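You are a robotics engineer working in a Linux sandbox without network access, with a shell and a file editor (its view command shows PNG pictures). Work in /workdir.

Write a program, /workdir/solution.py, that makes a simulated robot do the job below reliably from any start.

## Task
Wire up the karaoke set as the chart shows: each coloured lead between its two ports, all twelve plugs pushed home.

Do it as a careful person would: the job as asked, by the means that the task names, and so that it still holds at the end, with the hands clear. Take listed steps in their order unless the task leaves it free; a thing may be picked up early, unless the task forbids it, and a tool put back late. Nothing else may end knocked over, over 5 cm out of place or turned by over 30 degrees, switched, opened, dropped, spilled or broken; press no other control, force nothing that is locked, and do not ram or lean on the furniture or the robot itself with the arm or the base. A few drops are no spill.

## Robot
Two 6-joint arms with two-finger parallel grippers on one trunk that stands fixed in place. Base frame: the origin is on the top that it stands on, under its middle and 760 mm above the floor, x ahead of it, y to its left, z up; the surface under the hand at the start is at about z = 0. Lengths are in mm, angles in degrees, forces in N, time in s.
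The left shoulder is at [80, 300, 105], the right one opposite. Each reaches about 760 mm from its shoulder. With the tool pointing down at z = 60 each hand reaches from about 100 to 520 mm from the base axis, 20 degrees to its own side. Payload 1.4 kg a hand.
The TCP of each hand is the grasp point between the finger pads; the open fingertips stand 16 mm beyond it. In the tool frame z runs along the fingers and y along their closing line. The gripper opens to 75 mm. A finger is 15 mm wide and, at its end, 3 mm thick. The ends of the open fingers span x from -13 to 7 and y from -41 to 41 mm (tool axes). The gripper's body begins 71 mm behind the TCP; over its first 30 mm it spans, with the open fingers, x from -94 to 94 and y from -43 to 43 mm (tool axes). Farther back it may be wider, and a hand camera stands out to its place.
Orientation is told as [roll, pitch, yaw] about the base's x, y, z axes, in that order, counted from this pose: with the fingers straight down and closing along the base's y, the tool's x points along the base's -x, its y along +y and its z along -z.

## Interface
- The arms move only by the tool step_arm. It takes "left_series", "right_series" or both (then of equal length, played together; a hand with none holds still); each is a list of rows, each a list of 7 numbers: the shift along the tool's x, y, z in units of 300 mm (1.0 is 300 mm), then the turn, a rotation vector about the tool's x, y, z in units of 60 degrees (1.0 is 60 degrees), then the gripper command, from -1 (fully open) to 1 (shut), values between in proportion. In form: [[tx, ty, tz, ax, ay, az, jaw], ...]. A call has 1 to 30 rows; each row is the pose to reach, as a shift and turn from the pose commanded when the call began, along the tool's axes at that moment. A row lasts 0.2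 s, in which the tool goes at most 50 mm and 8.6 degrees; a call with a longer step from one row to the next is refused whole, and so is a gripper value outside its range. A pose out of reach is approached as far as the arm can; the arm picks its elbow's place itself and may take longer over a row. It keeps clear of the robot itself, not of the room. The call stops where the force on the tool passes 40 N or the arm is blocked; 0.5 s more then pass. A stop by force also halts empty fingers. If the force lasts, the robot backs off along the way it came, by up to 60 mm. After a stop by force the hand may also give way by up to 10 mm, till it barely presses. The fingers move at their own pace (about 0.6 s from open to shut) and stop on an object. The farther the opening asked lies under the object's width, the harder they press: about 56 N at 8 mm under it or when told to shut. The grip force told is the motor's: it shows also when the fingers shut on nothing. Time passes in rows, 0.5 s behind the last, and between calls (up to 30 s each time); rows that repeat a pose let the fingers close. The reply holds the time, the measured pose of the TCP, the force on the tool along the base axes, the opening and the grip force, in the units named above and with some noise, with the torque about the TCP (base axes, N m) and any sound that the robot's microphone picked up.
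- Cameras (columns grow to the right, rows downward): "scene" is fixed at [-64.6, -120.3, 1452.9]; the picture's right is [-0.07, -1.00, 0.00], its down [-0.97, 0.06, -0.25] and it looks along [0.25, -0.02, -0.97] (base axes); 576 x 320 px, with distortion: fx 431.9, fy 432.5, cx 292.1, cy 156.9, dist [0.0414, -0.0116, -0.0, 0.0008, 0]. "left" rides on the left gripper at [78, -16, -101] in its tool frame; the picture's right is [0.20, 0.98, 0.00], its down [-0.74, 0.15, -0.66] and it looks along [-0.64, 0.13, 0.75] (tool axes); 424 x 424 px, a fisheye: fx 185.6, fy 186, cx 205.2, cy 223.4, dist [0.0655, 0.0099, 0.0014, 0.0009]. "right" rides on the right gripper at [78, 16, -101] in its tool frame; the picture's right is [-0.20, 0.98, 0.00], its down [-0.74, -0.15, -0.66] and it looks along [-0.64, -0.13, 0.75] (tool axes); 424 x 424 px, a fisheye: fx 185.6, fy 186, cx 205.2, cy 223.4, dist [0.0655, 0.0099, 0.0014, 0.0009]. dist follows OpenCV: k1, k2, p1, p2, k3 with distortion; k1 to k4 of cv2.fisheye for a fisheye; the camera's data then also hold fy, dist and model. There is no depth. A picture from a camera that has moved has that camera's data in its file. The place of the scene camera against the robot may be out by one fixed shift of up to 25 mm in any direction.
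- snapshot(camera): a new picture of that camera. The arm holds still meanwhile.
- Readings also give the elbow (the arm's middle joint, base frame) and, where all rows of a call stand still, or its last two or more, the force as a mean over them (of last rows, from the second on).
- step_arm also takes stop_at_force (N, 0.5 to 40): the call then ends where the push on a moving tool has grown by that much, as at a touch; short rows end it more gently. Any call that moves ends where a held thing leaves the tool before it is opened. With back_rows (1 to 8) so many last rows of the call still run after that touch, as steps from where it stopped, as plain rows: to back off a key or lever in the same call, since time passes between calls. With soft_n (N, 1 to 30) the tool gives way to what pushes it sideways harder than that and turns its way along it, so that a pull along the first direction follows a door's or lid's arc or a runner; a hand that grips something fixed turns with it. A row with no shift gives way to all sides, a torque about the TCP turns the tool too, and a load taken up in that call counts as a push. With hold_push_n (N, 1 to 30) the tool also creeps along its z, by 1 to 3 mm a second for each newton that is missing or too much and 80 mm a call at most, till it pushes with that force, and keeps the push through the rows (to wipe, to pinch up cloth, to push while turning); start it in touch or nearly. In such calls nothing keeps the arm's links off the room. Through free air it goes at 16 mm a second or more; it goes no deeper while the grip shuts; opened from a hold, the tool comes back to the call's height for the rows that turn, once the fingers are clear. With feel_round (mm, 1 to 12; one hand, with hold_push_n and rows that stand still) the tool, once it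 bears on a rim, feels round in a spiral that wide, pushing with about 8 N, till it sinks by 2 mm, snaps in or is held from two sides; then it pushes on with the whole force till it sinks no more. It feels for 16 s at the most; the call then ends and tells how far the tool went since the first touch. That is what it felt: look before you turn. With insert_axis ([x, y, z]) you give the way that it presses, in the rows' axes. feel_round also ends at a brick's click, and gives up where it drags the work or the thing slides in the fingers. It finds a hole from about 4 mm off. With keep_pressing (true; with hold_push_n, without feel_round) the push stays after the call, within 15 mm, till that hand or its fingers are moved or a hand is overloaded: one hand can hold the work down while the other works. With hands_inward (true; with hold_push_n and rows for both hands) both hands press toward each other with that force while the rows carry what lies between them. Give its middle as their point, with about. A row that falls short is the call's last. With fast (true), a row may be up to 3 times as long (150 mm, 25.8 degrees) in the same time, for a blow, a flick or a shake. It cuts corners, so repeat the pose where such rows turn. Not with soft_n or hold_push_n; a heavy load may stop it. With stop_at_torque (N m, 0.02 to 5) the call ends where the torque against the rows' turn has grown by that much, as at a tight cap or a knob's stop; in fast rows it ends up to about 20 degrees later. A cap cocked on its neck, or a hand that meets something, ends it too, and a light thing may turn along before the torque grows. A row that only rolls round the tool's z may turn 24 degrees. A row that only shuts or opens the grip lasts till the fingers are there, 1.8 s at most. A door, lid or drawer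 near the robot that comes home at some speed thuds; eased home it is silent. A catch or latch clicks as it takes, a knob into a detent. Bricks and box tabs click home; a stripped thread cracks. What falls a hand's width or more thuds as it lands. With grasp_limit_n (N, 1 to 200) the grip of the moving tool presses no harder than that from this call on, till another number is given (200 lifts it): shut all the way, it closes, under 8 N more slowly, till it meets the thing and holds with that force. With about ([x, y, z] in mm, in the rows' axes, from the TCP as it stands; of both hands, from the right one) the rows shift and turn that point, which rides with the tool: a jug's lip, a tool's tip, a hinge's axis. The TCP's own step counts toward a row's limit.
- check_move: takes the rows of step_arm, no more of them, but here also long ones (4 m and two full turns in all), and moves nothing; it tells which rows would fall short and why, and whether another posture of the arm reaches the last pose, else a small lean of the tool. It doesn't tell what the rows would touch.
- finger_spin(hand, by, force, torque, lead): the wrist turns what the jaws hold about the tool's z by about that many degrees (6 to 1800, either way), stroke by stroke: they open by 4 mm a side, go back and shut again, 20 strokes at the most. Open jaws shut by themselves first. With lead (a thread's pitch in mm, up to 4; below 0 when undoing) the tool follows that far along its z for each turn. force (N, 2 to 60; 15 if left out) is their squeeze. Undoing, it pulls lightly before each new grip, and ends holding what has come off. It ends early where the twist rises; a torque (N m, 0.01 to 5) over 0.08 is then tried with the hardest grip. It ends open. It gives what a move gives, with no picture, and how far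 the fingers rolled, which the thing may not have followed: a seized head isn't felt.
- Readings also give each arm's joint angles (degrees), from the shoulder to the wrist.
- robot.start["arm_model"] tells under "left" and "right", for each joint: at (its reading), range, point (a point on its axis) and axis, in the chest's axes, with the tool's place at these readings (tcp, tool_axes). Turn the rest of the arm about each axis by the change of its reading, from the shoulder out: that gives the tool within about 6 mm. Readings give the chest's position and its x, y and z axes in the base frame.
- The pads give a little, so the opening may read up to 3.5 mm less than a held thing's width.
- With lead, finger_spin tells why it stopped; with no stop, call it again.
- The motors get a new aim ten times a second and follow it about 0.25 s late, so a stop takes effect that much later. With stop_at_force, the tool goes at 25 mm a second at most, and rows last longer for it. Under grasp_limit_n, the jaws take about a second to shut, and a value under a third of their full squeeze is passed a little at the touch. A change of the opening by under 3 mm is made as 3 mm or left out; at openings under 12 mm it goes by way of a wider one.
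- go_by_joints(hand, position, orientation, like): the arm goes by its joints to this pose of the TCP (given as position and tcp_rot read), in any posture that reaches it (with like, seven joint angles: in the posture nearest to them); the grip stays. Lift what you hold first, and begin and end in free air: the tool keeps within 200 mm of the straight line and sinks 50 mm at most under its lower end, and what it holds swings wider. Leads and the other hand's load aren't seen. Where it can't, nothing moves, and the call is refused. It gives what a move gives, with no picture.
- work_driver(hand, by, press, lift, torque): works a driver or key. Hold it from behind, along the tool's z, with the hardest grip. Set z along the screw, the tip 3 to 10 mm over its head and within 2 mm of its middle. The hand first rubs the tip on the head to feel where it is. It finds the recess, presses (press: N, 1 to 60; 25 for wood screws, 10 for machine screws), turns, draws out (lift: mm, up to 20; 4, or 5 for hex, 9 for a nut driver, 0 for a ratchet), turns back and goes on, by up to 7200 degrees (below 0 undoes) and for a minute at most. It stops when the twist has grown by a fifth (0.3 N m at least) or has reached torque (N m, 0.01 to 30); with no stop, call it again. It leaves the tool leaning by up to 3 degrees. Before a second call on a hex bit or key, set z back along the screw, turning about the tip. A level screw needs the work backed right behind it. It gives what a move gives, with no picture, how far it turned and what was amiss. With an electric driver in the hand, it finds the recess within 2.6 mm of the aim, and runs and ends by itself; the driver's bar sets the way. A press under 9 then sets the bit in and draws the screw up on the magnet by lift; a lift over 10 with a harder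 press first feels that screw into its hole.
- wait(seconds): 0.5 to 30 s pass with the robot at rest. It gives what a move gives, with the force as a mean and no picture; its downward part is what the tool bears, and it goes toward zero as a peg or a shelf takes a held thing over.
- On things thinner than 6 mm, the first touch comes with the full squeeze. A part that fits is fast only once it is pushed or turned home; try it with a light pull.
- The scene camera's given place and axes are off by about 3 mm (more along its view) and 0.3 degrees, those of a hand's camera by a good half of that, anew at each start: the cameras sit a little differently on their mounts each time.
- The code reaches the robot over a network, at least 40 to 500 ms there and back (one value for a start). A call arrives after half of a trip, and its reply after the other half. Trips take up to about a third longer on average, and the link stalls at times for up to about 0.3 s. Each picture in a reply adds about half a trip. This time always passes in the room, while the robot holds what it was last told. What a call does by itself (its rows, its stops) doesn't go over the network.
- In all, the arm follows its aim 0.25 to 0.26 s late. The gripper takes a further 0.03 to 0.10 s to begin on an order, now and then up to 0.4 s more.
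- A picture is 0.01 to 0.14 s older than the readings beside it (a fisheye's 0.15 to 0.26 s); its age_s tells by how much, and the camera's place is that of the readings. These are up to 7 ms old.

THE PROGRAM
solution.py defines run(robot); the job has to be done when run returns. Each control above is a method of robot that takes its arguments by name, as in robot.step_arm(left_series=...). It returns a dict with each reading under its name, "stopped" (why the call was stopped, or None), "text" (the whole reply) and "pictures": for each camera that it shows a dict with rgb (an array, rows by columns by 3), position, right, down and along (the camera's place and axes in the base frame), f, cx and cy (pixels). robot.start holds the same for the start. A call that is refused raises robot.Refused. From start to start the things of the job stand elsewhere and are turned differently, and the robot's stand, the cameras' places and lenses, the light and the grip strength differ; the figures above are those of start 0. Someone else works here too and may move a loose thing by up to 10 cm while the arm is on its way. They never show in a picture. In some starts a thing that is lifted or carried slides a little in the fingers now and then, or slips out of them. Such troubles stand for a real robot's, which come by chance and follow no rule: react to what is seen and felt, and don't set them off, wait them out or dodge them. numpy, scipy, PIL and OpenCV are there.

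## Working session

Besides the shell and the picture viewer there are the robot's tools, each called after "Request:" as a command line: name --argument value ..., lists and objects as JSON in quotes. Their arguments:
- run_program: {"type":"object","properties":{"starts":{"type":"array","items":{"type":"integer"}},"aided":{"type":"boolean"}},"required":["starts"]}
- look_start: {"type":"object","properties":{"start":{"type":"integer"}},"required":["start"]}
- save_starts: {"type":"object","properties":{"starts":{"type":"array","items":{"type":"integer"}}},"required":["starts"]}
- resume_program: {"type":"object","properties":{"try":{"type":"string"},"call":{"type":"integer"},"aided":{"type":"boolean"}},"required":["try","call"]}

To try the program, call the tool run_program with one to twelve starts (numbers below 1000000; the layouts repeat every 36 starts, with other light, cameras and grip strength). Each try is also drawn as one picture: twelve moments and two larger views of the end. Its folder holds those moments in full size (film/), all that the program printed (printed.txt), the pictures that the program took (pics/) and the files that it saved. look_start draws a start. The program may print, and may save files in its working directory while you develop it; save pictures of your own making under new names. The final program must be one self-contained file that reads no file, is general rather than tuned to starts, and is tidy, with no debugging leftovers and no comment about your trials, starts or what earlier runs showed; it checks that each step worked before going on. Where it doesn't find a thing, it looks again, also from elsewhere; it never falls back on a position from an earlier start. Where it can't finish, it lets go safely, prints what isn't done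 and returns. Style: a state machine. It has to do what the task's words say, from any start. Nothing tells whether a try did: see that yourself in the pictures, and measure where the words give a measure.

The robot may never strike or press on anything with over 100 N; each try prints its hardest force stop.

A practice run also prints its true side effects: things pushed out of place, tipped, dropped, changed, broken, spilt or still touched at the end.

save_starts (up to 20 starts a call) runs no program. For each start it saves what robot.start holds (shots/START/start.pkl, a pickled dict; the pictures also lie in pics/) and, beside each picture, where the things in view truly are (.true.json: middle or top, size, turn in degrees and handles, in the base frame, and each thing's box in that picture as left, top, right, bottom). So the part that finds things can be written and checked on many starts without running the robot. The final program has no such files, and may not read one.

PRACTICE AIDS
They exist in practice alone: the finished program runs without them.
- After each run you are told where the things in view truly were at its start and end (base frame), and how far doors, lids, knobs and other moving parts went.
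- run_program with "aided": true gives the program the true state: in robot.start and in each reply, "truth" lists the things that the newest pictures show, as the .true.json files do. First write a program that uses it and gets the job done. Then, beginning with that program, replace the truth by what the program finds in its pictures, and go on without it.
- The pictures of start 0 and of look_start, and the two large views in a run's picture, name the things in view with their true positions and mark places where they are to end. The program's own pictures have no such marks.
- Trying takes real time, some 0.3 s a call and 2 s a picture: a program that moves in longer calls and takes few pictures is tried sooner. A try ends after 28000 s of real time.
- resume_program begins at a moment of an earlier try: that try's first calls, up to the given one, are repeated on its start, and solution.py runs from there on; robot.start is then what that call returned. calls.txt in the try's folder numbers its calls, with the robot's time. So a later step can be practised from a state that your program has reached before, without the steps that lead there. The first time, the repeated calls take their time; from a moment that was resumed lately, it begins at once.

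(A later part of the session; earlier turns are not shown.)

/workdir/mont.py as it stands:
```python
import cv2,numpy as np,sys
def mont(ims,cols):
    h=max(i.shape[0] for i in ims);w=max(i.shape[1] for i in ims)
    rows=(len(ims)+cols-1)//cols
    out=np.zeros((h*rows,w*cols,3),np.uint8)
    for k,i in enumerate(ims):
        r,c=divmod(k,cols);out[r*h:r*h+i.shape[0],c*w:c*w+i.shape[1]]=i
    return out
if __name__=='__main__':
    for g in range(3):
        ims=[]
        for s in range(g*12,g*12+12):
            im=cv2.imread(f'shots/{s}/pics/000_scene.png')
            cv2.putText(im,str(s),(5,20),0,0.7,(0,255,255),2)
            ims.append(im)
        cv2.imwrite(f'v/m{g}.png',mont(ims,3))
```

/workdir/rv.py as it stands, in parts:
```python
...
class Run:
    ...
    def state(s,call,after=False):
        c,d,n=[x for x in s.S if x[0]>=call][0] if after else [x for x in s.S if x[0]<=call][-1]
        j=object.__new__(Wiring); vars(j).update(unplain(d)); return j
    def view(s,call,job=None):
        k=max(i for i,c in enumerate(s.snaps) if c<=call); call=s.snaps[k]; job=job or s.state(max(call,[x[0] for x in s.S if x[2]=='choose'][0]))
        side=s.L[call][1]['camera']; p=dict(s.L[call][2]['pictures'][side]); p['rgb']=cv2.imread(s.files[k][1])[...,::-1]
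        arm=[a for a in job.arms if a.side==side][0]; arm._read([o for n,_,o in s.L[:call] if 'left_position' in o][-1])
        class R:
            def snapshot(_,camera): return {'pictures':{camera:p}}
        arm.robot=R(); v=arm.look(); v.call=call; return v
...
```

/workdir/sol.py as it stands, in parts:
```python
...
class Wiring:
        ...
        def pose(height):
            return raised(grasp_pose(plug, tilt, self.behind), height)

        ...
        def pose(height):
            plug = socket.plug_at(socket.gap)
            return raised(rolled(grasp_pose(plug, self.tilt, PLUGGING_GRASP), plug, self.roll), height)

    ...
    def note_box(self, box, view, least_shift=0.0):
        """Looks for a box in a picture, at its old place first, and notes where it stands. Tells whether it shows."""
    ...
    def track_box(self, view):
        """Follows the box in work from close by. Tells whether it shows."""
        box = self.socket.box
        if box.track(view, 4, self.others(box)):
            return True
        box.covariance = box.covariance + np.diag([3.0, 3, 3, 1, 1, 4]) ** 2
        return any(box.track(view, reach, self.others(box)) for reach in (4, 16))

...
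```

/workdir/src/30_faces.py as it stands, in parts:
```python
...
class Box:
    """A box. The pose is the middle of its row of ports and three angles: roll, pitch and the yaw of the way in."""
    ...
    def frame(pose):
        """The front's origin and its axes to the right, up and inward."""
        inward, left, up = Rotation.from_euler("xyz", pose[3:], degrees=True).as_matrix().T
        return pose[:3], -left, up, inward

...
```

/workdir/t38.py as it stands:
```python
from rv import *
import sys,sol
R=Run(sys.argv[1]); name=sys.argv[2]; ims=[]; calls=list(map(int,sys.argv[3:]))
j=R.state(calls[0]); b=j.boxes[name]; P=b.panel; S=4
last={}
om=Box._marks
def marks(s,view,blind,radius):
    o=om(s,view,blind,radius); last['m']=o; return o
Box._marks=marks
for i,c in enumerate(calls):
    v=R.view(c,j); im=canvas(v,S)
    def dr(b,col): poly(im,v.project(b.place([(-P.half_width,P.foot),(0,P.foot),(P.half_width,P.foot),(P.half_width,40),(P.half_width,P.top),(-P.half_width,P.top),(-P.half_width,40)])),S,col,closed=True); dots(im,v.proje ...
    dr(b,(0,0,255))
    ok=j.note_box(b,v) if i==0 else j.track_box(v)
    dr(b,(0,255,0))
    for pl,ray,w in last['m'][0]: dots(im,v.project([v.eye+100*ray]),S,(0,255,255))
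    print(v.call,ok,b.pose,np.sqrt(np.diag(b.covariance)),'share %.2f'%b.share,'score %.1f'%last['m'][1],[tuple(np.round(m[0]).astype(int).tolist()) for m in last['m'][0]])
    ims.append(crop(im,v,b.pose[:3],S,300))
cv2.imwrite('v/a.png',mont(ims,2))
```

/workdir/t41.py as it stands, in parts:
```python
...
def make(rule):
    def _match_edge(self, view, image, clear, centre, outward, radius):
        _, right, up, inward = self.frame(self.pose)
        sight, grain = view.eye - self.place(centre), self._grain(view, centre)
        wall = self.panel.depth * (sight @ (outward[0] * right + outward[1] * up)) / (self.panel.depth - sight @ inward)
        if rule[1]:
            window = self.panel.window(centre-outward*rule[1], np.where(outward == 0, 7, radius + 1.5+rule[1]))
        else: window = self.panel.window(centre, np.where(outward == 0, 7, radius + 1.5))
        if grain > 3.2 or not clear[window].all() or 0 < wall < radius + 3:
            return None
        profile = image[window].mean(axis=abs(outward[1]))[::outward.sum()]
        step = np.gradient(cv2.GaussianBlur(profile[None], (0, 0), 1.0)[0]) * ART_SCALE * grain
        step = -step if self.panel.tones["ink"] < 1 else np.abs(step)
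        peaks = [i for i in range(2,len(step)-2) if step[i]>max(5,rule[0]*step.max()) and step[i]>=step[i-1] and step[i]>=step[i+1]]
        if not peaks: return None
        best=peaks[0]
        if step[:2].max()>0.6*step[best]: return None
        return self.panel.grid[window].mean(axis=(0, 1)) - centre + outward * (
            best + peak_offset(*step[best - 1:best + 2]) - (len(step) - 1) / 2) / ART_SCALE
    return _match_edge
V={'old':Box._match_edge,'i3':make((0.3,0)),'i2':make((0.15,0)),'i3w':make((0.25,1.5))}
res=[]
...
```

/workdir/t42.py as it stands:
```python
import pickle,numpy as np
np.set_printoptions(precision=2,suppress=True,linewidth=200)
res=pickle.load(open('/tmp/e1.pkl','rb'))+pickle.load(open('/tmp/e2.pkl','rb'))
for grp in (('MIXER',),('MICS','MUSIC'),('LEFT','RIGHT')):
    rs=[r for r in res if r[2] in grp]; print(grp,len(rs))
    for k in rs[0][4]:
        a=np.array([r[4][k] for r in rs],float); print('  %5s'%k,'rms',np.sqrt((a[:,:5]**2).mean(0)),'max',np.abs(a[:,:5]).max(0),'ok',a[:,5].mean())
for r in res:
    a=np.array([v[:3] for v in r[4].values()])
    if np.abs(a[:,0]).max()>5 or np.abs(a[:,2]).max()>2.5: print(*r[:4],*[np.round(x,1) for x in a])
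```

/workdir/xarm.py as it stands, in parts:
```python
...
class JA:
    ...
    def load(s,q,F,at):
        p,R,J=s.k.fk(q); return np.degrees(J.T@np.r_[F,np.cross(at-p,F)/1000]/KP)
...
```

View /workdir/v/a.png

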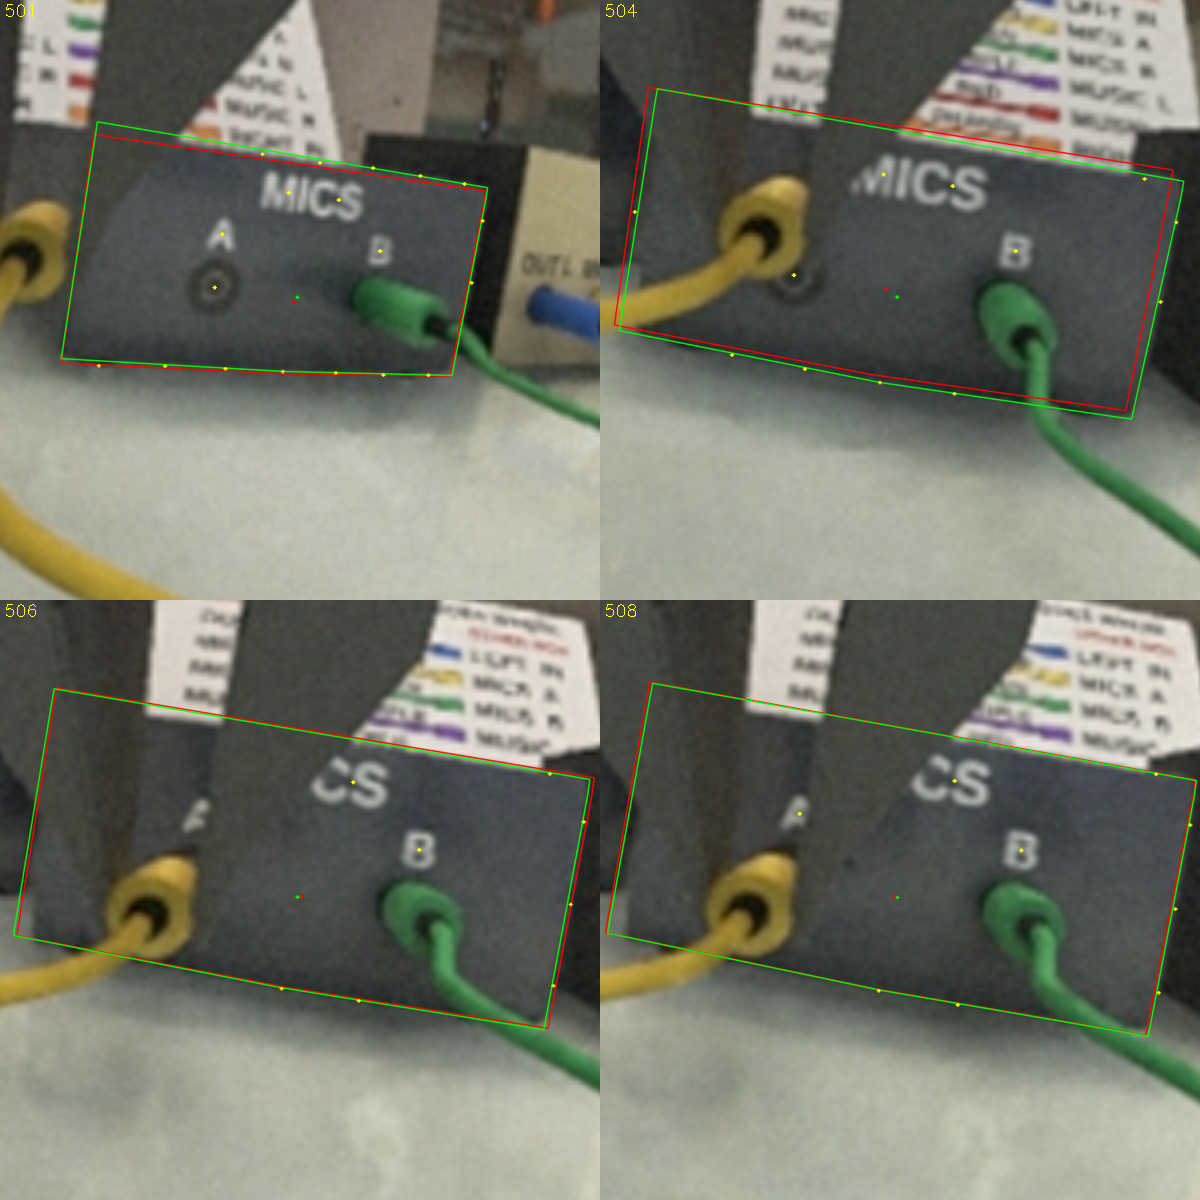

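```bash
cd /workdir && python - <<'E'
s=open('t41.py').read()
s=s.replace("        _, right, up, inward = self.frame(self.pose)\n","        if rule[2] and outward[1]==-1 and self.panel.tones['ink']>1: return None\n        _, right, up, inward = self.frame(self.pose)\n")
s=s.replace("V={'old':Box._match_edge,'i3':make((0.3,0)),'i2':make((0.15,0)),'i3w':make((0.25,1.5))}","V={'cur':Box._match_edge,'nofoot':make((0.2,0,1)),'w':make((0.2,1.5,0)),'nofw':make((0.2,1.5,1))}")
open('t41.py','w').write(s)
E
(python t41.py /tmp/e1.pkl 045_start102 045_start46 045_start53 045_start56 041_start52 041_start62 & python t41.py /tmp/e2.pkl 041_start66 041_start94 040_start37 040_start39 040_start58 040_start79; wait) 2>&1 | tail; python t42.py;  python t38.py 040_start39 MIXER 1014 1017 1019 1021
```

```text
('MIXER',) 73
    cur rms [1.79 3.19 0.64 0.2  2.31] max [ 5.15 14.02  5.12  0.57  5.77] ok 1.0
  nofoot rms [1.79 3.19 0.64 0.2  2.31] max [ 5.15 14.02  5.12  0.57  5.77] ok 1.0
      w rms [1.78 3.2  0.65 0.2  2.06] max [ 5.57 13.91  5.19  0.56  5.45] ok 1.0
   nofw rms [1.78 3.2  0.65 0.2  2.06] max [ 5.57 13.91  5.19  0.56  5.45] ok 1.0
('MICS', 'MUSIC') 48
    cur rms [2.2  2.33 1.25 0.52 2.11] max [7.38 3.54 4.09 1.24 4.39] ok 1.0
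  nofoot rms [1.85 2.38 0.59 0.46 0.85] max [5.76 3.46 2.11 1.14 2.18] ok 0.9583333333333334
      w rms [1.88 2.32 1.17 0.53 2.09] max [5.81 3.54 4.38 1.36 4.17] ok 1.0
   nofw rms [1.77 2.39 0.62 0.43 0.74] max [5.03 3.45 2.47 0.88 1.7 ] ok 0.9583333333333334
('LEFT', 'RIGHT') 24
    cur rms [3.42 2.93 2.06 0.61 2.2 ] max [13.94  6.38  3.78  1.49  3.91] ok 1.0
  nofoot rms [3.3  2.75 0.7  0.45 1.08] max [11.7   5.91  1.58  0.97  2.61] ok 0.9166666666666666
      w rms [3.38 3.01 2.28 0.65 2.36] max [13.88  6.3   4.08  1.5   4.24] ok 1.0
   nofw rms [3.25 2.76 0.83 0.44 1.14] max [11.7   5.98  1.89  1.04  3.44] ok 0.9166666666666666
045_start102 887 MICS A [2.3 1.2 4.1] [5.8 1.3 2.1] [1.9 1.2 4.4] [5.  1.3 2.5]
045_start56 547 MUSIC R [ 5.6 -1.6  1.1] [ 5.2 -1.5  0.8] [ 5.5 -1.6  1. ] [ 5.  -1.5  0.7]
045_start56 812 RIGHT IN [ 3.1 -6.4  3.2] [ 3.3 -5.9  1.6] [ 2.7 -6.3  3.4] [ 3.1 -6.   1.9]
041_start52 741 RIGHT IN [ 0.7 -1.3  3.5] [ 1.5 -0.5  0.7] [ 1.2 -1.3  4.1] [ 1.5 -0.5  0.4]
041_start52 791 LEFT IN [2.7 3.1 1.4] [2.8 3.4 0.4] [ 1.9  4.3 -3.3] [2.3 3.3 1.3]
041_start62 625 MICS A [-7.1 -1.5  3.5] [ 1.1 -2.3  0.3] [-5.8 -1.7  3.1] [ 1.8 -2.5  0.1]
041_start62 676 RIGHT IN [ 0.6 -3.7 -0.9] [ 1.9 -4.   0.3] [ 0.6 -4.5  3.3] [ 1.3 -4.2  1.4]
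041_start62 784 LEFT IN [ 1.3  2.  -3.8] [1.6 1.1 0.6] [ 1.3  1.8 -3.3] [1.6 1.  0.7]
041_start66 498 MICS A [-7.4 -0.6  3. ] [-2.7 -1.1  0.8] [-1.8 -1.6  0.5] [ 0.8 -1.5 -0.6]
041_start66 1092 RIGHT IN [ 1.2 -4.   3.4] [ 1.4 -3.5  0.8] [ 1.1 -3.9  3.7] [ 1.4 -3.5  0.8]
041_start94 760 LEFT IN [-13.9   2.7  -1. ] [-11.7   3.3   1.5] [-13.9   2.7  -0.7] [-11.7   3.3   1.5]
040_start37 578 MICS A [-2.4 -1.6  1.9] [ 2.9 -2.1  0. ] [-4.3 -1.3  2.8] [ 3.  -2.1 -0. ]
040_start37 678 RIGHT IN [ 0.6 -2.5  2.6] [ 1.2 -2.3  1.5] [ 0.6 -2.5  2.6] [ 1.2 -2.3  1.5]
040_start39 1011 MIXER OUT R [  5.2 -14.    5.1] [  5.2 -14.    5.1] [  5.6 -13.9   5.2] [  5.6 -13.9   5.2]
040_start79 858 RIGHT IN [2.7 2.  2.5] [3.7 2.3 0.9] [2.7 2.  2.6] [3.6 2.2 1.2]
1014 True [ 357.3 -162.9   27.7   -0.4    3.4    5.6] [0.7 0.1 0.2 0.2 0.6 0.5] share 0.80 score 2.3 [(60, 0), (60, 0), (100, 0), (100, 0), (51, 17), (51, 17), (71, 64), (91, 64), (112, 64)]
1017 True [ 355.2 -164.1   31.2   -0.1    1.6    4.9] [0.5 0.2 0.1 0.1 0.5 0.2] share 0.81 score 12.7 [(20, 0), (20, 0), (-39, 52), (-39, 52), (-20, 52), (-20, 52), (0, 52), (0, 52), (19, 52), (19, 52), (38, 52), (38, 52), (-109, 17), (-109, 17), (-92, 17), (-92, 17), (-69, 17), (-69, 17), (-52, 17), (-52, 17), (-29, 17), (-29, 17), (-12, 17), (-12, 17), (11, 17), (11, 17), (28, 17), (28, 17), (51, 17), (51, 17), (69, 17), (69, 17), (-112, 64), (-91, 64), (-71, 64), (-51, 64), (-30, -24), (-30, 64), (-10, -24), (91, -24), (-124, 30), (-124, 52)]
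1019 True [ 356.5 -163.8   31.3   -0.1    1.1    5.1] [0.5 0.2 0.1 0.1 0.4 0.2] share 0.93 score 13.6 [(20, 0), (20, 0), (-39, 52), (-39, 52), (-20, 52), (-20, 52), (0, 52), (0, 52), (19, 52), (19, 52), (38, 52), (38, 52), (-109, 17), (-109, 17), (-92, 17), (-92, 17), (-69, 17), (-69, 17), (-52, 17), (-52, 17), (-29, 17), (-29, 17), (-12, 17), (-12, 17), (11, 17), (11, 17), (28, 17), (28, 17), (51, 17), (51, 17), (69, 17), (69, 17), (109, 17), (109, 17), (-112, 64), (-91, 64), (-71, 64), (-51, -24), (-51, 64), (-30, -24), (-30, 64), (-10, -24), (10, 64), (30, 64), (-124, 30), (-124, 52)]
1021 True [ 356.2 -163.9   31.    -0.2    1.     5.1] [0.5 0.2 0.1 0.1 0.4 0.2] share 0.93 score 12.8 [(20, 0), (20, 0), (-39, 52), (-39, 52), (-20, 52), (-20, 52), (0, 52), (0, 52), (19, 52), (19, 52), (38, 52), (38, 52), (-109, 17), (-109, 17), (-92, 17), (-92, 17), (-69, 17), (-69, 17), (-52, 17), (-52, 17), (-29, 17), (-29, 17), (-12, 17), (-12, 17), (11, 17), (11, 17), (28, 17), (28, 17), (51, 17), (51, 17), (69, 17), (69, 17), (-112, 64), (-91, 64), (-71, 64), (-51, -24), (-51, 64), (-30, -24), (-30, 64), (-10, -24), (10, 64), (30, 64), (-124, 30), (-124, 52)]
```

View /workdir/v/a.png

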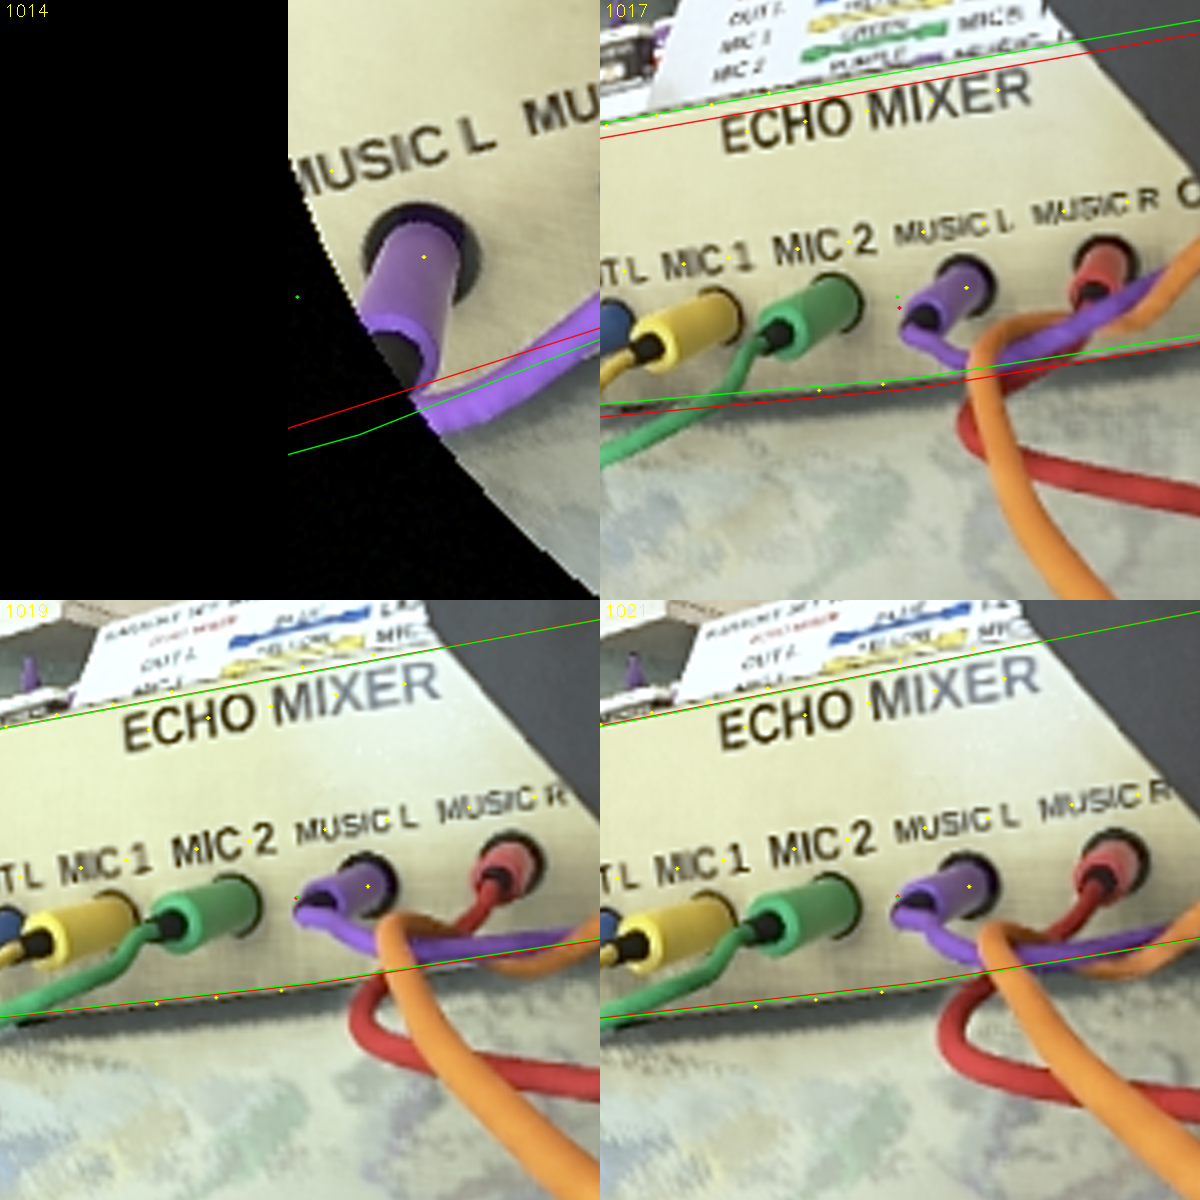

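```bash
cd /workdir && python - <<'E'
import pickle
res=pickle.load(open('/tmp/e1.pkl','rb'))+pickle.load(open('/tmp/e2.pkl','rb'))
for r in res:
    if not r[4]['nofoot'][5]: print(r[:4],r[4]['nofoot'])
E
cat > t43.py <<'E'
from rv import *
import sys,sol
om=Box._marks
def make(w,mix):
    def marks(s,view,blind,radius):
        m,sc,sh=om(s,view,blind,radius); dark=s.panel.tones['ink']>1
        return [(c,r,d*(w if c[1]==s.panel.foot and (dark or mix) else 1)) for c,r,d in m],sc,sh
    return marks
V={'w.15':make(.15,0),'w.15m':make(.15,1),'w.3m':make(.3,1),'w.02m':make(.02,1)}
res=[]
for name in sys.argv[2:]:
    R=Run(name)
    for i,(c,d,n) in enumerate(R.S):
        if n!='carry': continue
        ends=[x for x in R.S[i+1:] if x[2] in('push','recover')]
        if not ends or ends[0][2]!='push': continue
        j0=R.state(c); ks=[k for k in R.snaps if c<k<=ends[0][0]][:-2]; views=[R.view(k,j0) for k in ks]; row={}
        for key,f in V.items():
            Box._marks=f; j=R.state(c); b=j.socket.box; p0=b.pose.copy(); port0=j.socket.port; oks=[]
            for m,v in enumerate(views): oks.append(j.note_box(b,v) if m==0 else j.track_box(v))
            row[key]=((j.socket.port-port0)@j.socket.way,(j.socket.port-port0)@j.socket.left,b.pose[5]-p0[5],b.pose[3],b.pose[4],all(oks))
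        res.append((name,c,b.name,j.socket.label,row))
pickle.dump(res,open(sys.argv[1],'wb'))
E
(python t43.py /tmp/e1.pkl 045_start102 045_start46 045_start53 045_start56 041_start52 041_start62 & python t43.py /tmp/e2.pkl 041_start66 041_start94 040_start37 040_start39 040_start58 040_start79; wait) 2>&1 | tail; python t42.py
```

```text
('045_start56', 587, 'MUSIC', 'L') (np.float64(1.5872786278715227), np.float64(-1.7047381751404695), np.float64(0.5779311291226299), np.float64(-0.1280064262669828), np.float64(-1.2263363865829746), False)
('045_start56', 770, 'LEFT', 'IN') (np.float64(2.0530484932693334), np.float64(-1.3437687353739391), np.float64(-1.0256077465723115), np.float64(-0.2514325623093009), np.float64(-0.4219663380903911), False)
('041_start62', 625, 'MICS', 'A') (np.float64(1.0997862884622098), np.float64(-2.3364492646847643), np.float64(0.275864207599027), np.float64(0.12512355903263167), np.float64(-0.5396023181975067), False)
('041_start94', 760, 'LEFT', 'IN') (np.float64(-11.700464787434845), np.float64(3.3050740091427584), np.float64(1.456233002316855), np.float64(-0.4203707742165777), np.float64(-0.3987425552582523), False)
('MIXER',) 73
   w.15 rms [1.79 3.19 0.64 0.2  2.31] max [ 5.15 14.02  5.12  0.57  5.77] ok 1.0
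  w.15m rms [1.43 3.05 0.65 0.17 0.81] max [ 6.49 13.74  5.35  0.47  3.75] ok 1.0
   w.3m rms [1.42 3.08 0.64 0.17 0.99] max [ 6.29 13.78  5.32  0.48  3.89] ok 1.0
  w.02m rms [1.45 3.04 0.65 0.16 0.75] max [ 6.57 13.73  5.37  0.46  3.67] ok 1.0
('MICS', 'MUSIC') 48
   w.15 rms [1.79 2.39 0.62 0.51 0.95] max [5.68 3.49 2.15 1.21 2.36] ok 1.0
  w.15m rms [1.79 2.39 0.62 0.51 0.95] max [5.68 3.49 2.15 1.21 2.36] ok 1.0
   w.3m rms [1.69 2.38 0.69 0.49 1.18] max [5.22 3.49 2.64 1.14 3.27] ok 1.0
  w.02m rms [1.81 2.4  0.63 0.49 0.87] max [5.21 3.46 2.42 1.3  2.18] ok 0.9791666666666666
('LEFT', 'RIGHT') 24
   w.15 rms [3.33 2.8  0.92 0.33 1.18] max [11.99  5.96  1.79  0.86  2.53] ok 0.9583333333333334
  w.15m rms [3.33 2.8  0.92 0.33 1.18] max [11.99  5.96  1.79  0.86  2.53] ok 0.9583333333333334
   w.3m rms [3.32 2.89 1.46 0.34 1.66] max [12.67  6.16  2.7   0.79  3.07] ok 1.0
  w.02m rms [3.29 2.75 0.7  0.44 1.07] max [11.71  5.92  1.59  0.97  2.58] ok 0.9583333333333334
045_start102 887 MICS A [5.7 1.3 2.1] [5.7 1.3 2.1] [4.6 1.3 2.6] [5.1 1.3 2.4]
045_start56 547 MUSIC R [ 5.2 -1.5  0.8] [ 5.2 -1.5  0.8] [ 5.2 -1.5  0.8] [ 5.2 -1.5  0.8]
045_start56 812 RIGHT IN [ 3.2 -6.   1.8] [ 3.2 -6.   1.8] [ 3.  -6.2  2.7] [ 3.3 -5.9  1.6]
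041_start94 760 LEFT IN [-12.    3.2   0.7] [-12.    3.2   0.7] [-12.7   3.1  -0.4] [-11.7   3.3   1.4]
040_start39 1011 MIXER OUT R [  5.2 -14.    5.1] [  6.5 -13.7   5.4] [  6.3 -13.8   5.3] [  6.6 -13.7   5.4]
```

```bash
cd /workdir && wc -l src/*.py && cat src/00_head.py src/10_geometry.py src/20_view.py
```

```text
   10 src/00_head.py
   68 src/10_geometry.py
   92 src/20_view.py
  341 src/30_faces.py
  274 src/40_plugs.py
  215 src/50_arm.py
  134 src/60_room.py
  660 src/70_job.py
 1794 total
"""Wires up the karaoke set."""
import copy
import math
from functools import cache
from itertools import islice, product

import cv2
import numpy as np
from scipy.spatial.transform import Rotation

# ---------------------------------------------------------------- geometry

UP = np.array([0.0, 0.0, 1.0])
TOOL_DOWN = np.diag([-1.0, 1.0, -1.0])


def unit(vector):
    return vector / np.linalg.norm(vector, axis=-1, keepdims=True)


def turn(degrees):
    """The rotation matrix of a rotation vector."""
    return Rotation.from_rotvec(np.array(degrees, float), degrees=True).as_matrix()


def turn_of(matrix):
    """The rotation vector of a rotation matrix."""
    return Rotation.from_matrix(matrix).as_rotvec(degrees=True)


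def tool_axes(tilt, yaw):
    """Axes of a tool that faces along yaw, its fingers swung forward by tilt."""
    return turn([0, 0, yaw]) @ turn([0, -tilt, 0]) @ TOOL_DOWN


def heading(yaw):
    return np.array([math.cos(math.radians(yaw)), math.sin(math.radians(yaw)), 0.0])


def yaw_of(vector):
    return math.degrees(math.atan2(vector[1], vector[0]))


def between(corners, count=5):
    """The corners of a convex body together with points on all lines between them."""
    corners = np.array(corners, float)
    share = np.linspace(0, 1, count)[:, None, None, None]
    return (corners[:, None] * share + corners[None] * (1 - share)).reshape(-1, 3)


def disc(radius):
    return cv2.getStructuringElement(cv2.MORPH_ELLIPSE, (2 * radius + 1, 2 * radius + 1))


def peak_offset(before, top, after):
    """Where a parabola through three samples peaks, counted from the middle one."""
    return (before - after) / min(2 * (before - 2 * top + after), -1e-9)


def robust_fit(misfit, prior, start):
    """Minimises |misfit(x)|^2 + |prior(x)|^2, discounting outliers among the misfits.

    Returns x, its covariance and the misfits that remain."""
    x = np.array(start, float)
    steps = 1e-3 * np.eye(len(x))
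    for scale in (12, 6, 3, 2, 2, 2):
        def stacked(at):
            return np.concatenate([misfit(at), prior(at)])

        rest, values = misfit(x), stacked(x)
        weight = np.ones(len(values))
        weight[:len(rest)] = 1 / (1 + (rest / scale) ** 2)
        slope = np.array([stacked(x + step) - values for step in steps]).T / 1e-3
        covariance = np.linalg.inv(slope.T @ (weight[:, None] * slope))
        x -= covariance @ slope.T @ (weight * values)
    return x, covariance, misfit(x)


# ---------------------------------------------------------------- pictures

TABLE_TONE = np.array([140.0, 143.0, 128.0])
HUES = {"red": 3, "orange": 24, "yellow": 46, "green": 127, "blue": 220, "purple": 275}
LEAST_SATURATION = {"red": 0.45, "orange": 0.5, "yellow": 0.5, "green": 0.28, "blue": 0.38, "purple": 0.22}
COLOURS = list(HUES)
FINGER_PARTS = [
    [(5, 0, 17.5), (5, 3, 17.5), (-7, 0, 16), (-7, 3, 16), (4, 0, -7), (4, 9, -7), (-24, 0, -7), (-24, 4, -7)],
    [(4, 0, -7), (4, 9, -7), (-24, 0, -7), (-24, 4, -7), (5, 3, -52), (5, 25, -52), (-45, 0, -34),
     (-45, 8, -34), (5, 26, -68), (-60, 0, -45)],
]


class View:
    """A hand camera's picture, placed where the arm's readings say that it was taken."""

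    def __init__(self, picture, position, axes, opening):
        self.tool_position, self.tool_axes = position, axes
        self.eye = np.array(picture["position"], float)
        left, _, right = np.linalg.svd(np.array([picture[name] for name in ("right", "down", "along")], float).T)
        self.axes = left @ right
        self.focal = np.array([picture["f"], picture["fy"]])
        self.centre = np.array([picture["cx"], picture["cy"]])
        self.lens = np.poly1d([*picture["dist"][::-1], 1.0])
        rgb = np.asarray(picture["rgb"], np.float32)
        pixels = np.dstack(np.meshgrid(np.arange(rgb.shape[1]), np.arange(rgb.shape[0])))
        self.hidden = self._gripper_mask(pixels, opening)
        self.rgb = self._balanced(rgb, pixels)
        self.grey = self.rgb.mean(axis=2)
        self.colour = self._colour_labels()

    def shift(self, position, axes):
        """Places the picture anew, given a better pose of the tool."""
        swing = axes @ self.tool_axes.T
        self.eye, self.axes = position + swing @ (self.eye - self.tool_position), swing @ self.axes
        self.tool_position, self.tool_axes = position, axes

    def project(self, points):
        seen = (np.asarray(points, float) - self.eye) @ self.axes
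        aside = np.hypot(seen[..., 0], seen[..., 1]) + 1e-9
        angle = np.arctan2(aside, seen[..., 2])
        return seen[..., :2] * (angle * self.lens(angle ** 2) / aside)[..., None] * self.focal + self.centre

    def ray(self, pixels):
        flat = (np.asarray(pixels, float) - self.centre) / self.focal
        radius = np.hypot(flat[..., 0], flat[..., 1]) + 1e-9
        angles = np.linspace(0, 1.8, 2000)
        angle = np.interp(radius, angles * self.lens(angles ** 2), angles)
        seen = np.concatenate([flat * (np.sin(angle) / radius)[..., None], np.cos(angle)[..., None]], axis=-1)
        return seen @ self.axes.T

    @staticmethod
    def sample(image, pixels):
        smooth = image.dtype == np.float32
        return cv2.remap(image, pixels.astype(np.float32), None, cv2.INTER_CUBIC if smooth else cv2.INTER_NEAREST,
                         borderMode=cv2.BORDER_REPLICATE)

    def cover(self, mask, corners):
        """Paints the outline of a convex body into mask."""
        outline = cv2.convexHull(np.int32(np.round(self.project(between(corners)) * 8)))
        cv2.fillConvexPoly(mask, outline, 1, cv2.LINE_8, 3)

    def _gripper_mask(self, pixels, opening):
        """Marks the pixels that show the hand itself or lie outside the lens's circle."""
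        mask = np.uint8(np.linalg.norm(pixels - self.centre, axis=2) > 1.21 * self.focal[0])
        mask[[0, -1]] = mask[:, [0, -1]] = 1
        half = max(38, opening / 2 + 20)
        parts = [(np.array(part) + [0, opening / 2, 0]) * [1, side, 1] for part in FINGER_PARTS for side in (1, -1)]
        parts.append(list(product((2, -94), (half, -half), (-65, -85))))
        parts.append(list(product((-14, -74), (32, -32), (-80, -220))))
        for part in parts:
            self.cover(mask, self.tool_position + np.array(part) @ self.tool_axes.T)
        return cv2.dilate(mask, disc(2))

    def _balanced(self, rgb, pixels):
        """Takes out the camera's brightness and colour cast, going by the table top."""
        thinned = np.s_[::4, ::4]
        table = (self.ray(pixels[thinned])[..., 2] < -0.6) & (self.hidden[thinned] == 0)
        tones = rgb[thinned][table]
        tones = tones[tones.sum(axis=1) > 0.6 * np.percentile(tones.sum(axis=1), 70)]
        return rgb * np.float32(TABLE_TONE / np.maximum(np.median(tones, axis=0), 1))

    def _colour_labels(self):
        """Per pixel, 1 + the index of the lead colour that it shows, or 0."""
        hue, saturation, value = cv2.split(cv2.cvtColor(cv2.GaussianBlur(self.rgb, (0, 0), 0.6), cv2.COLOR_RGB2HSV))
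        off = np.abs((hue[..., None] - np.float32(list(HUES.values())) + 180) % 360 - 180)
        nearest = off.argmin(axis=2)
        needed = np.array([LEAST_SATURATION[colour] for colour in COLOURS])[nearest]
        vivid = (saturation > needed) & (saturation * value > 18) & (off.min(axis=2) < 30)
        return np.uint8(np.where(vivid, nearest + 1, 0))
```

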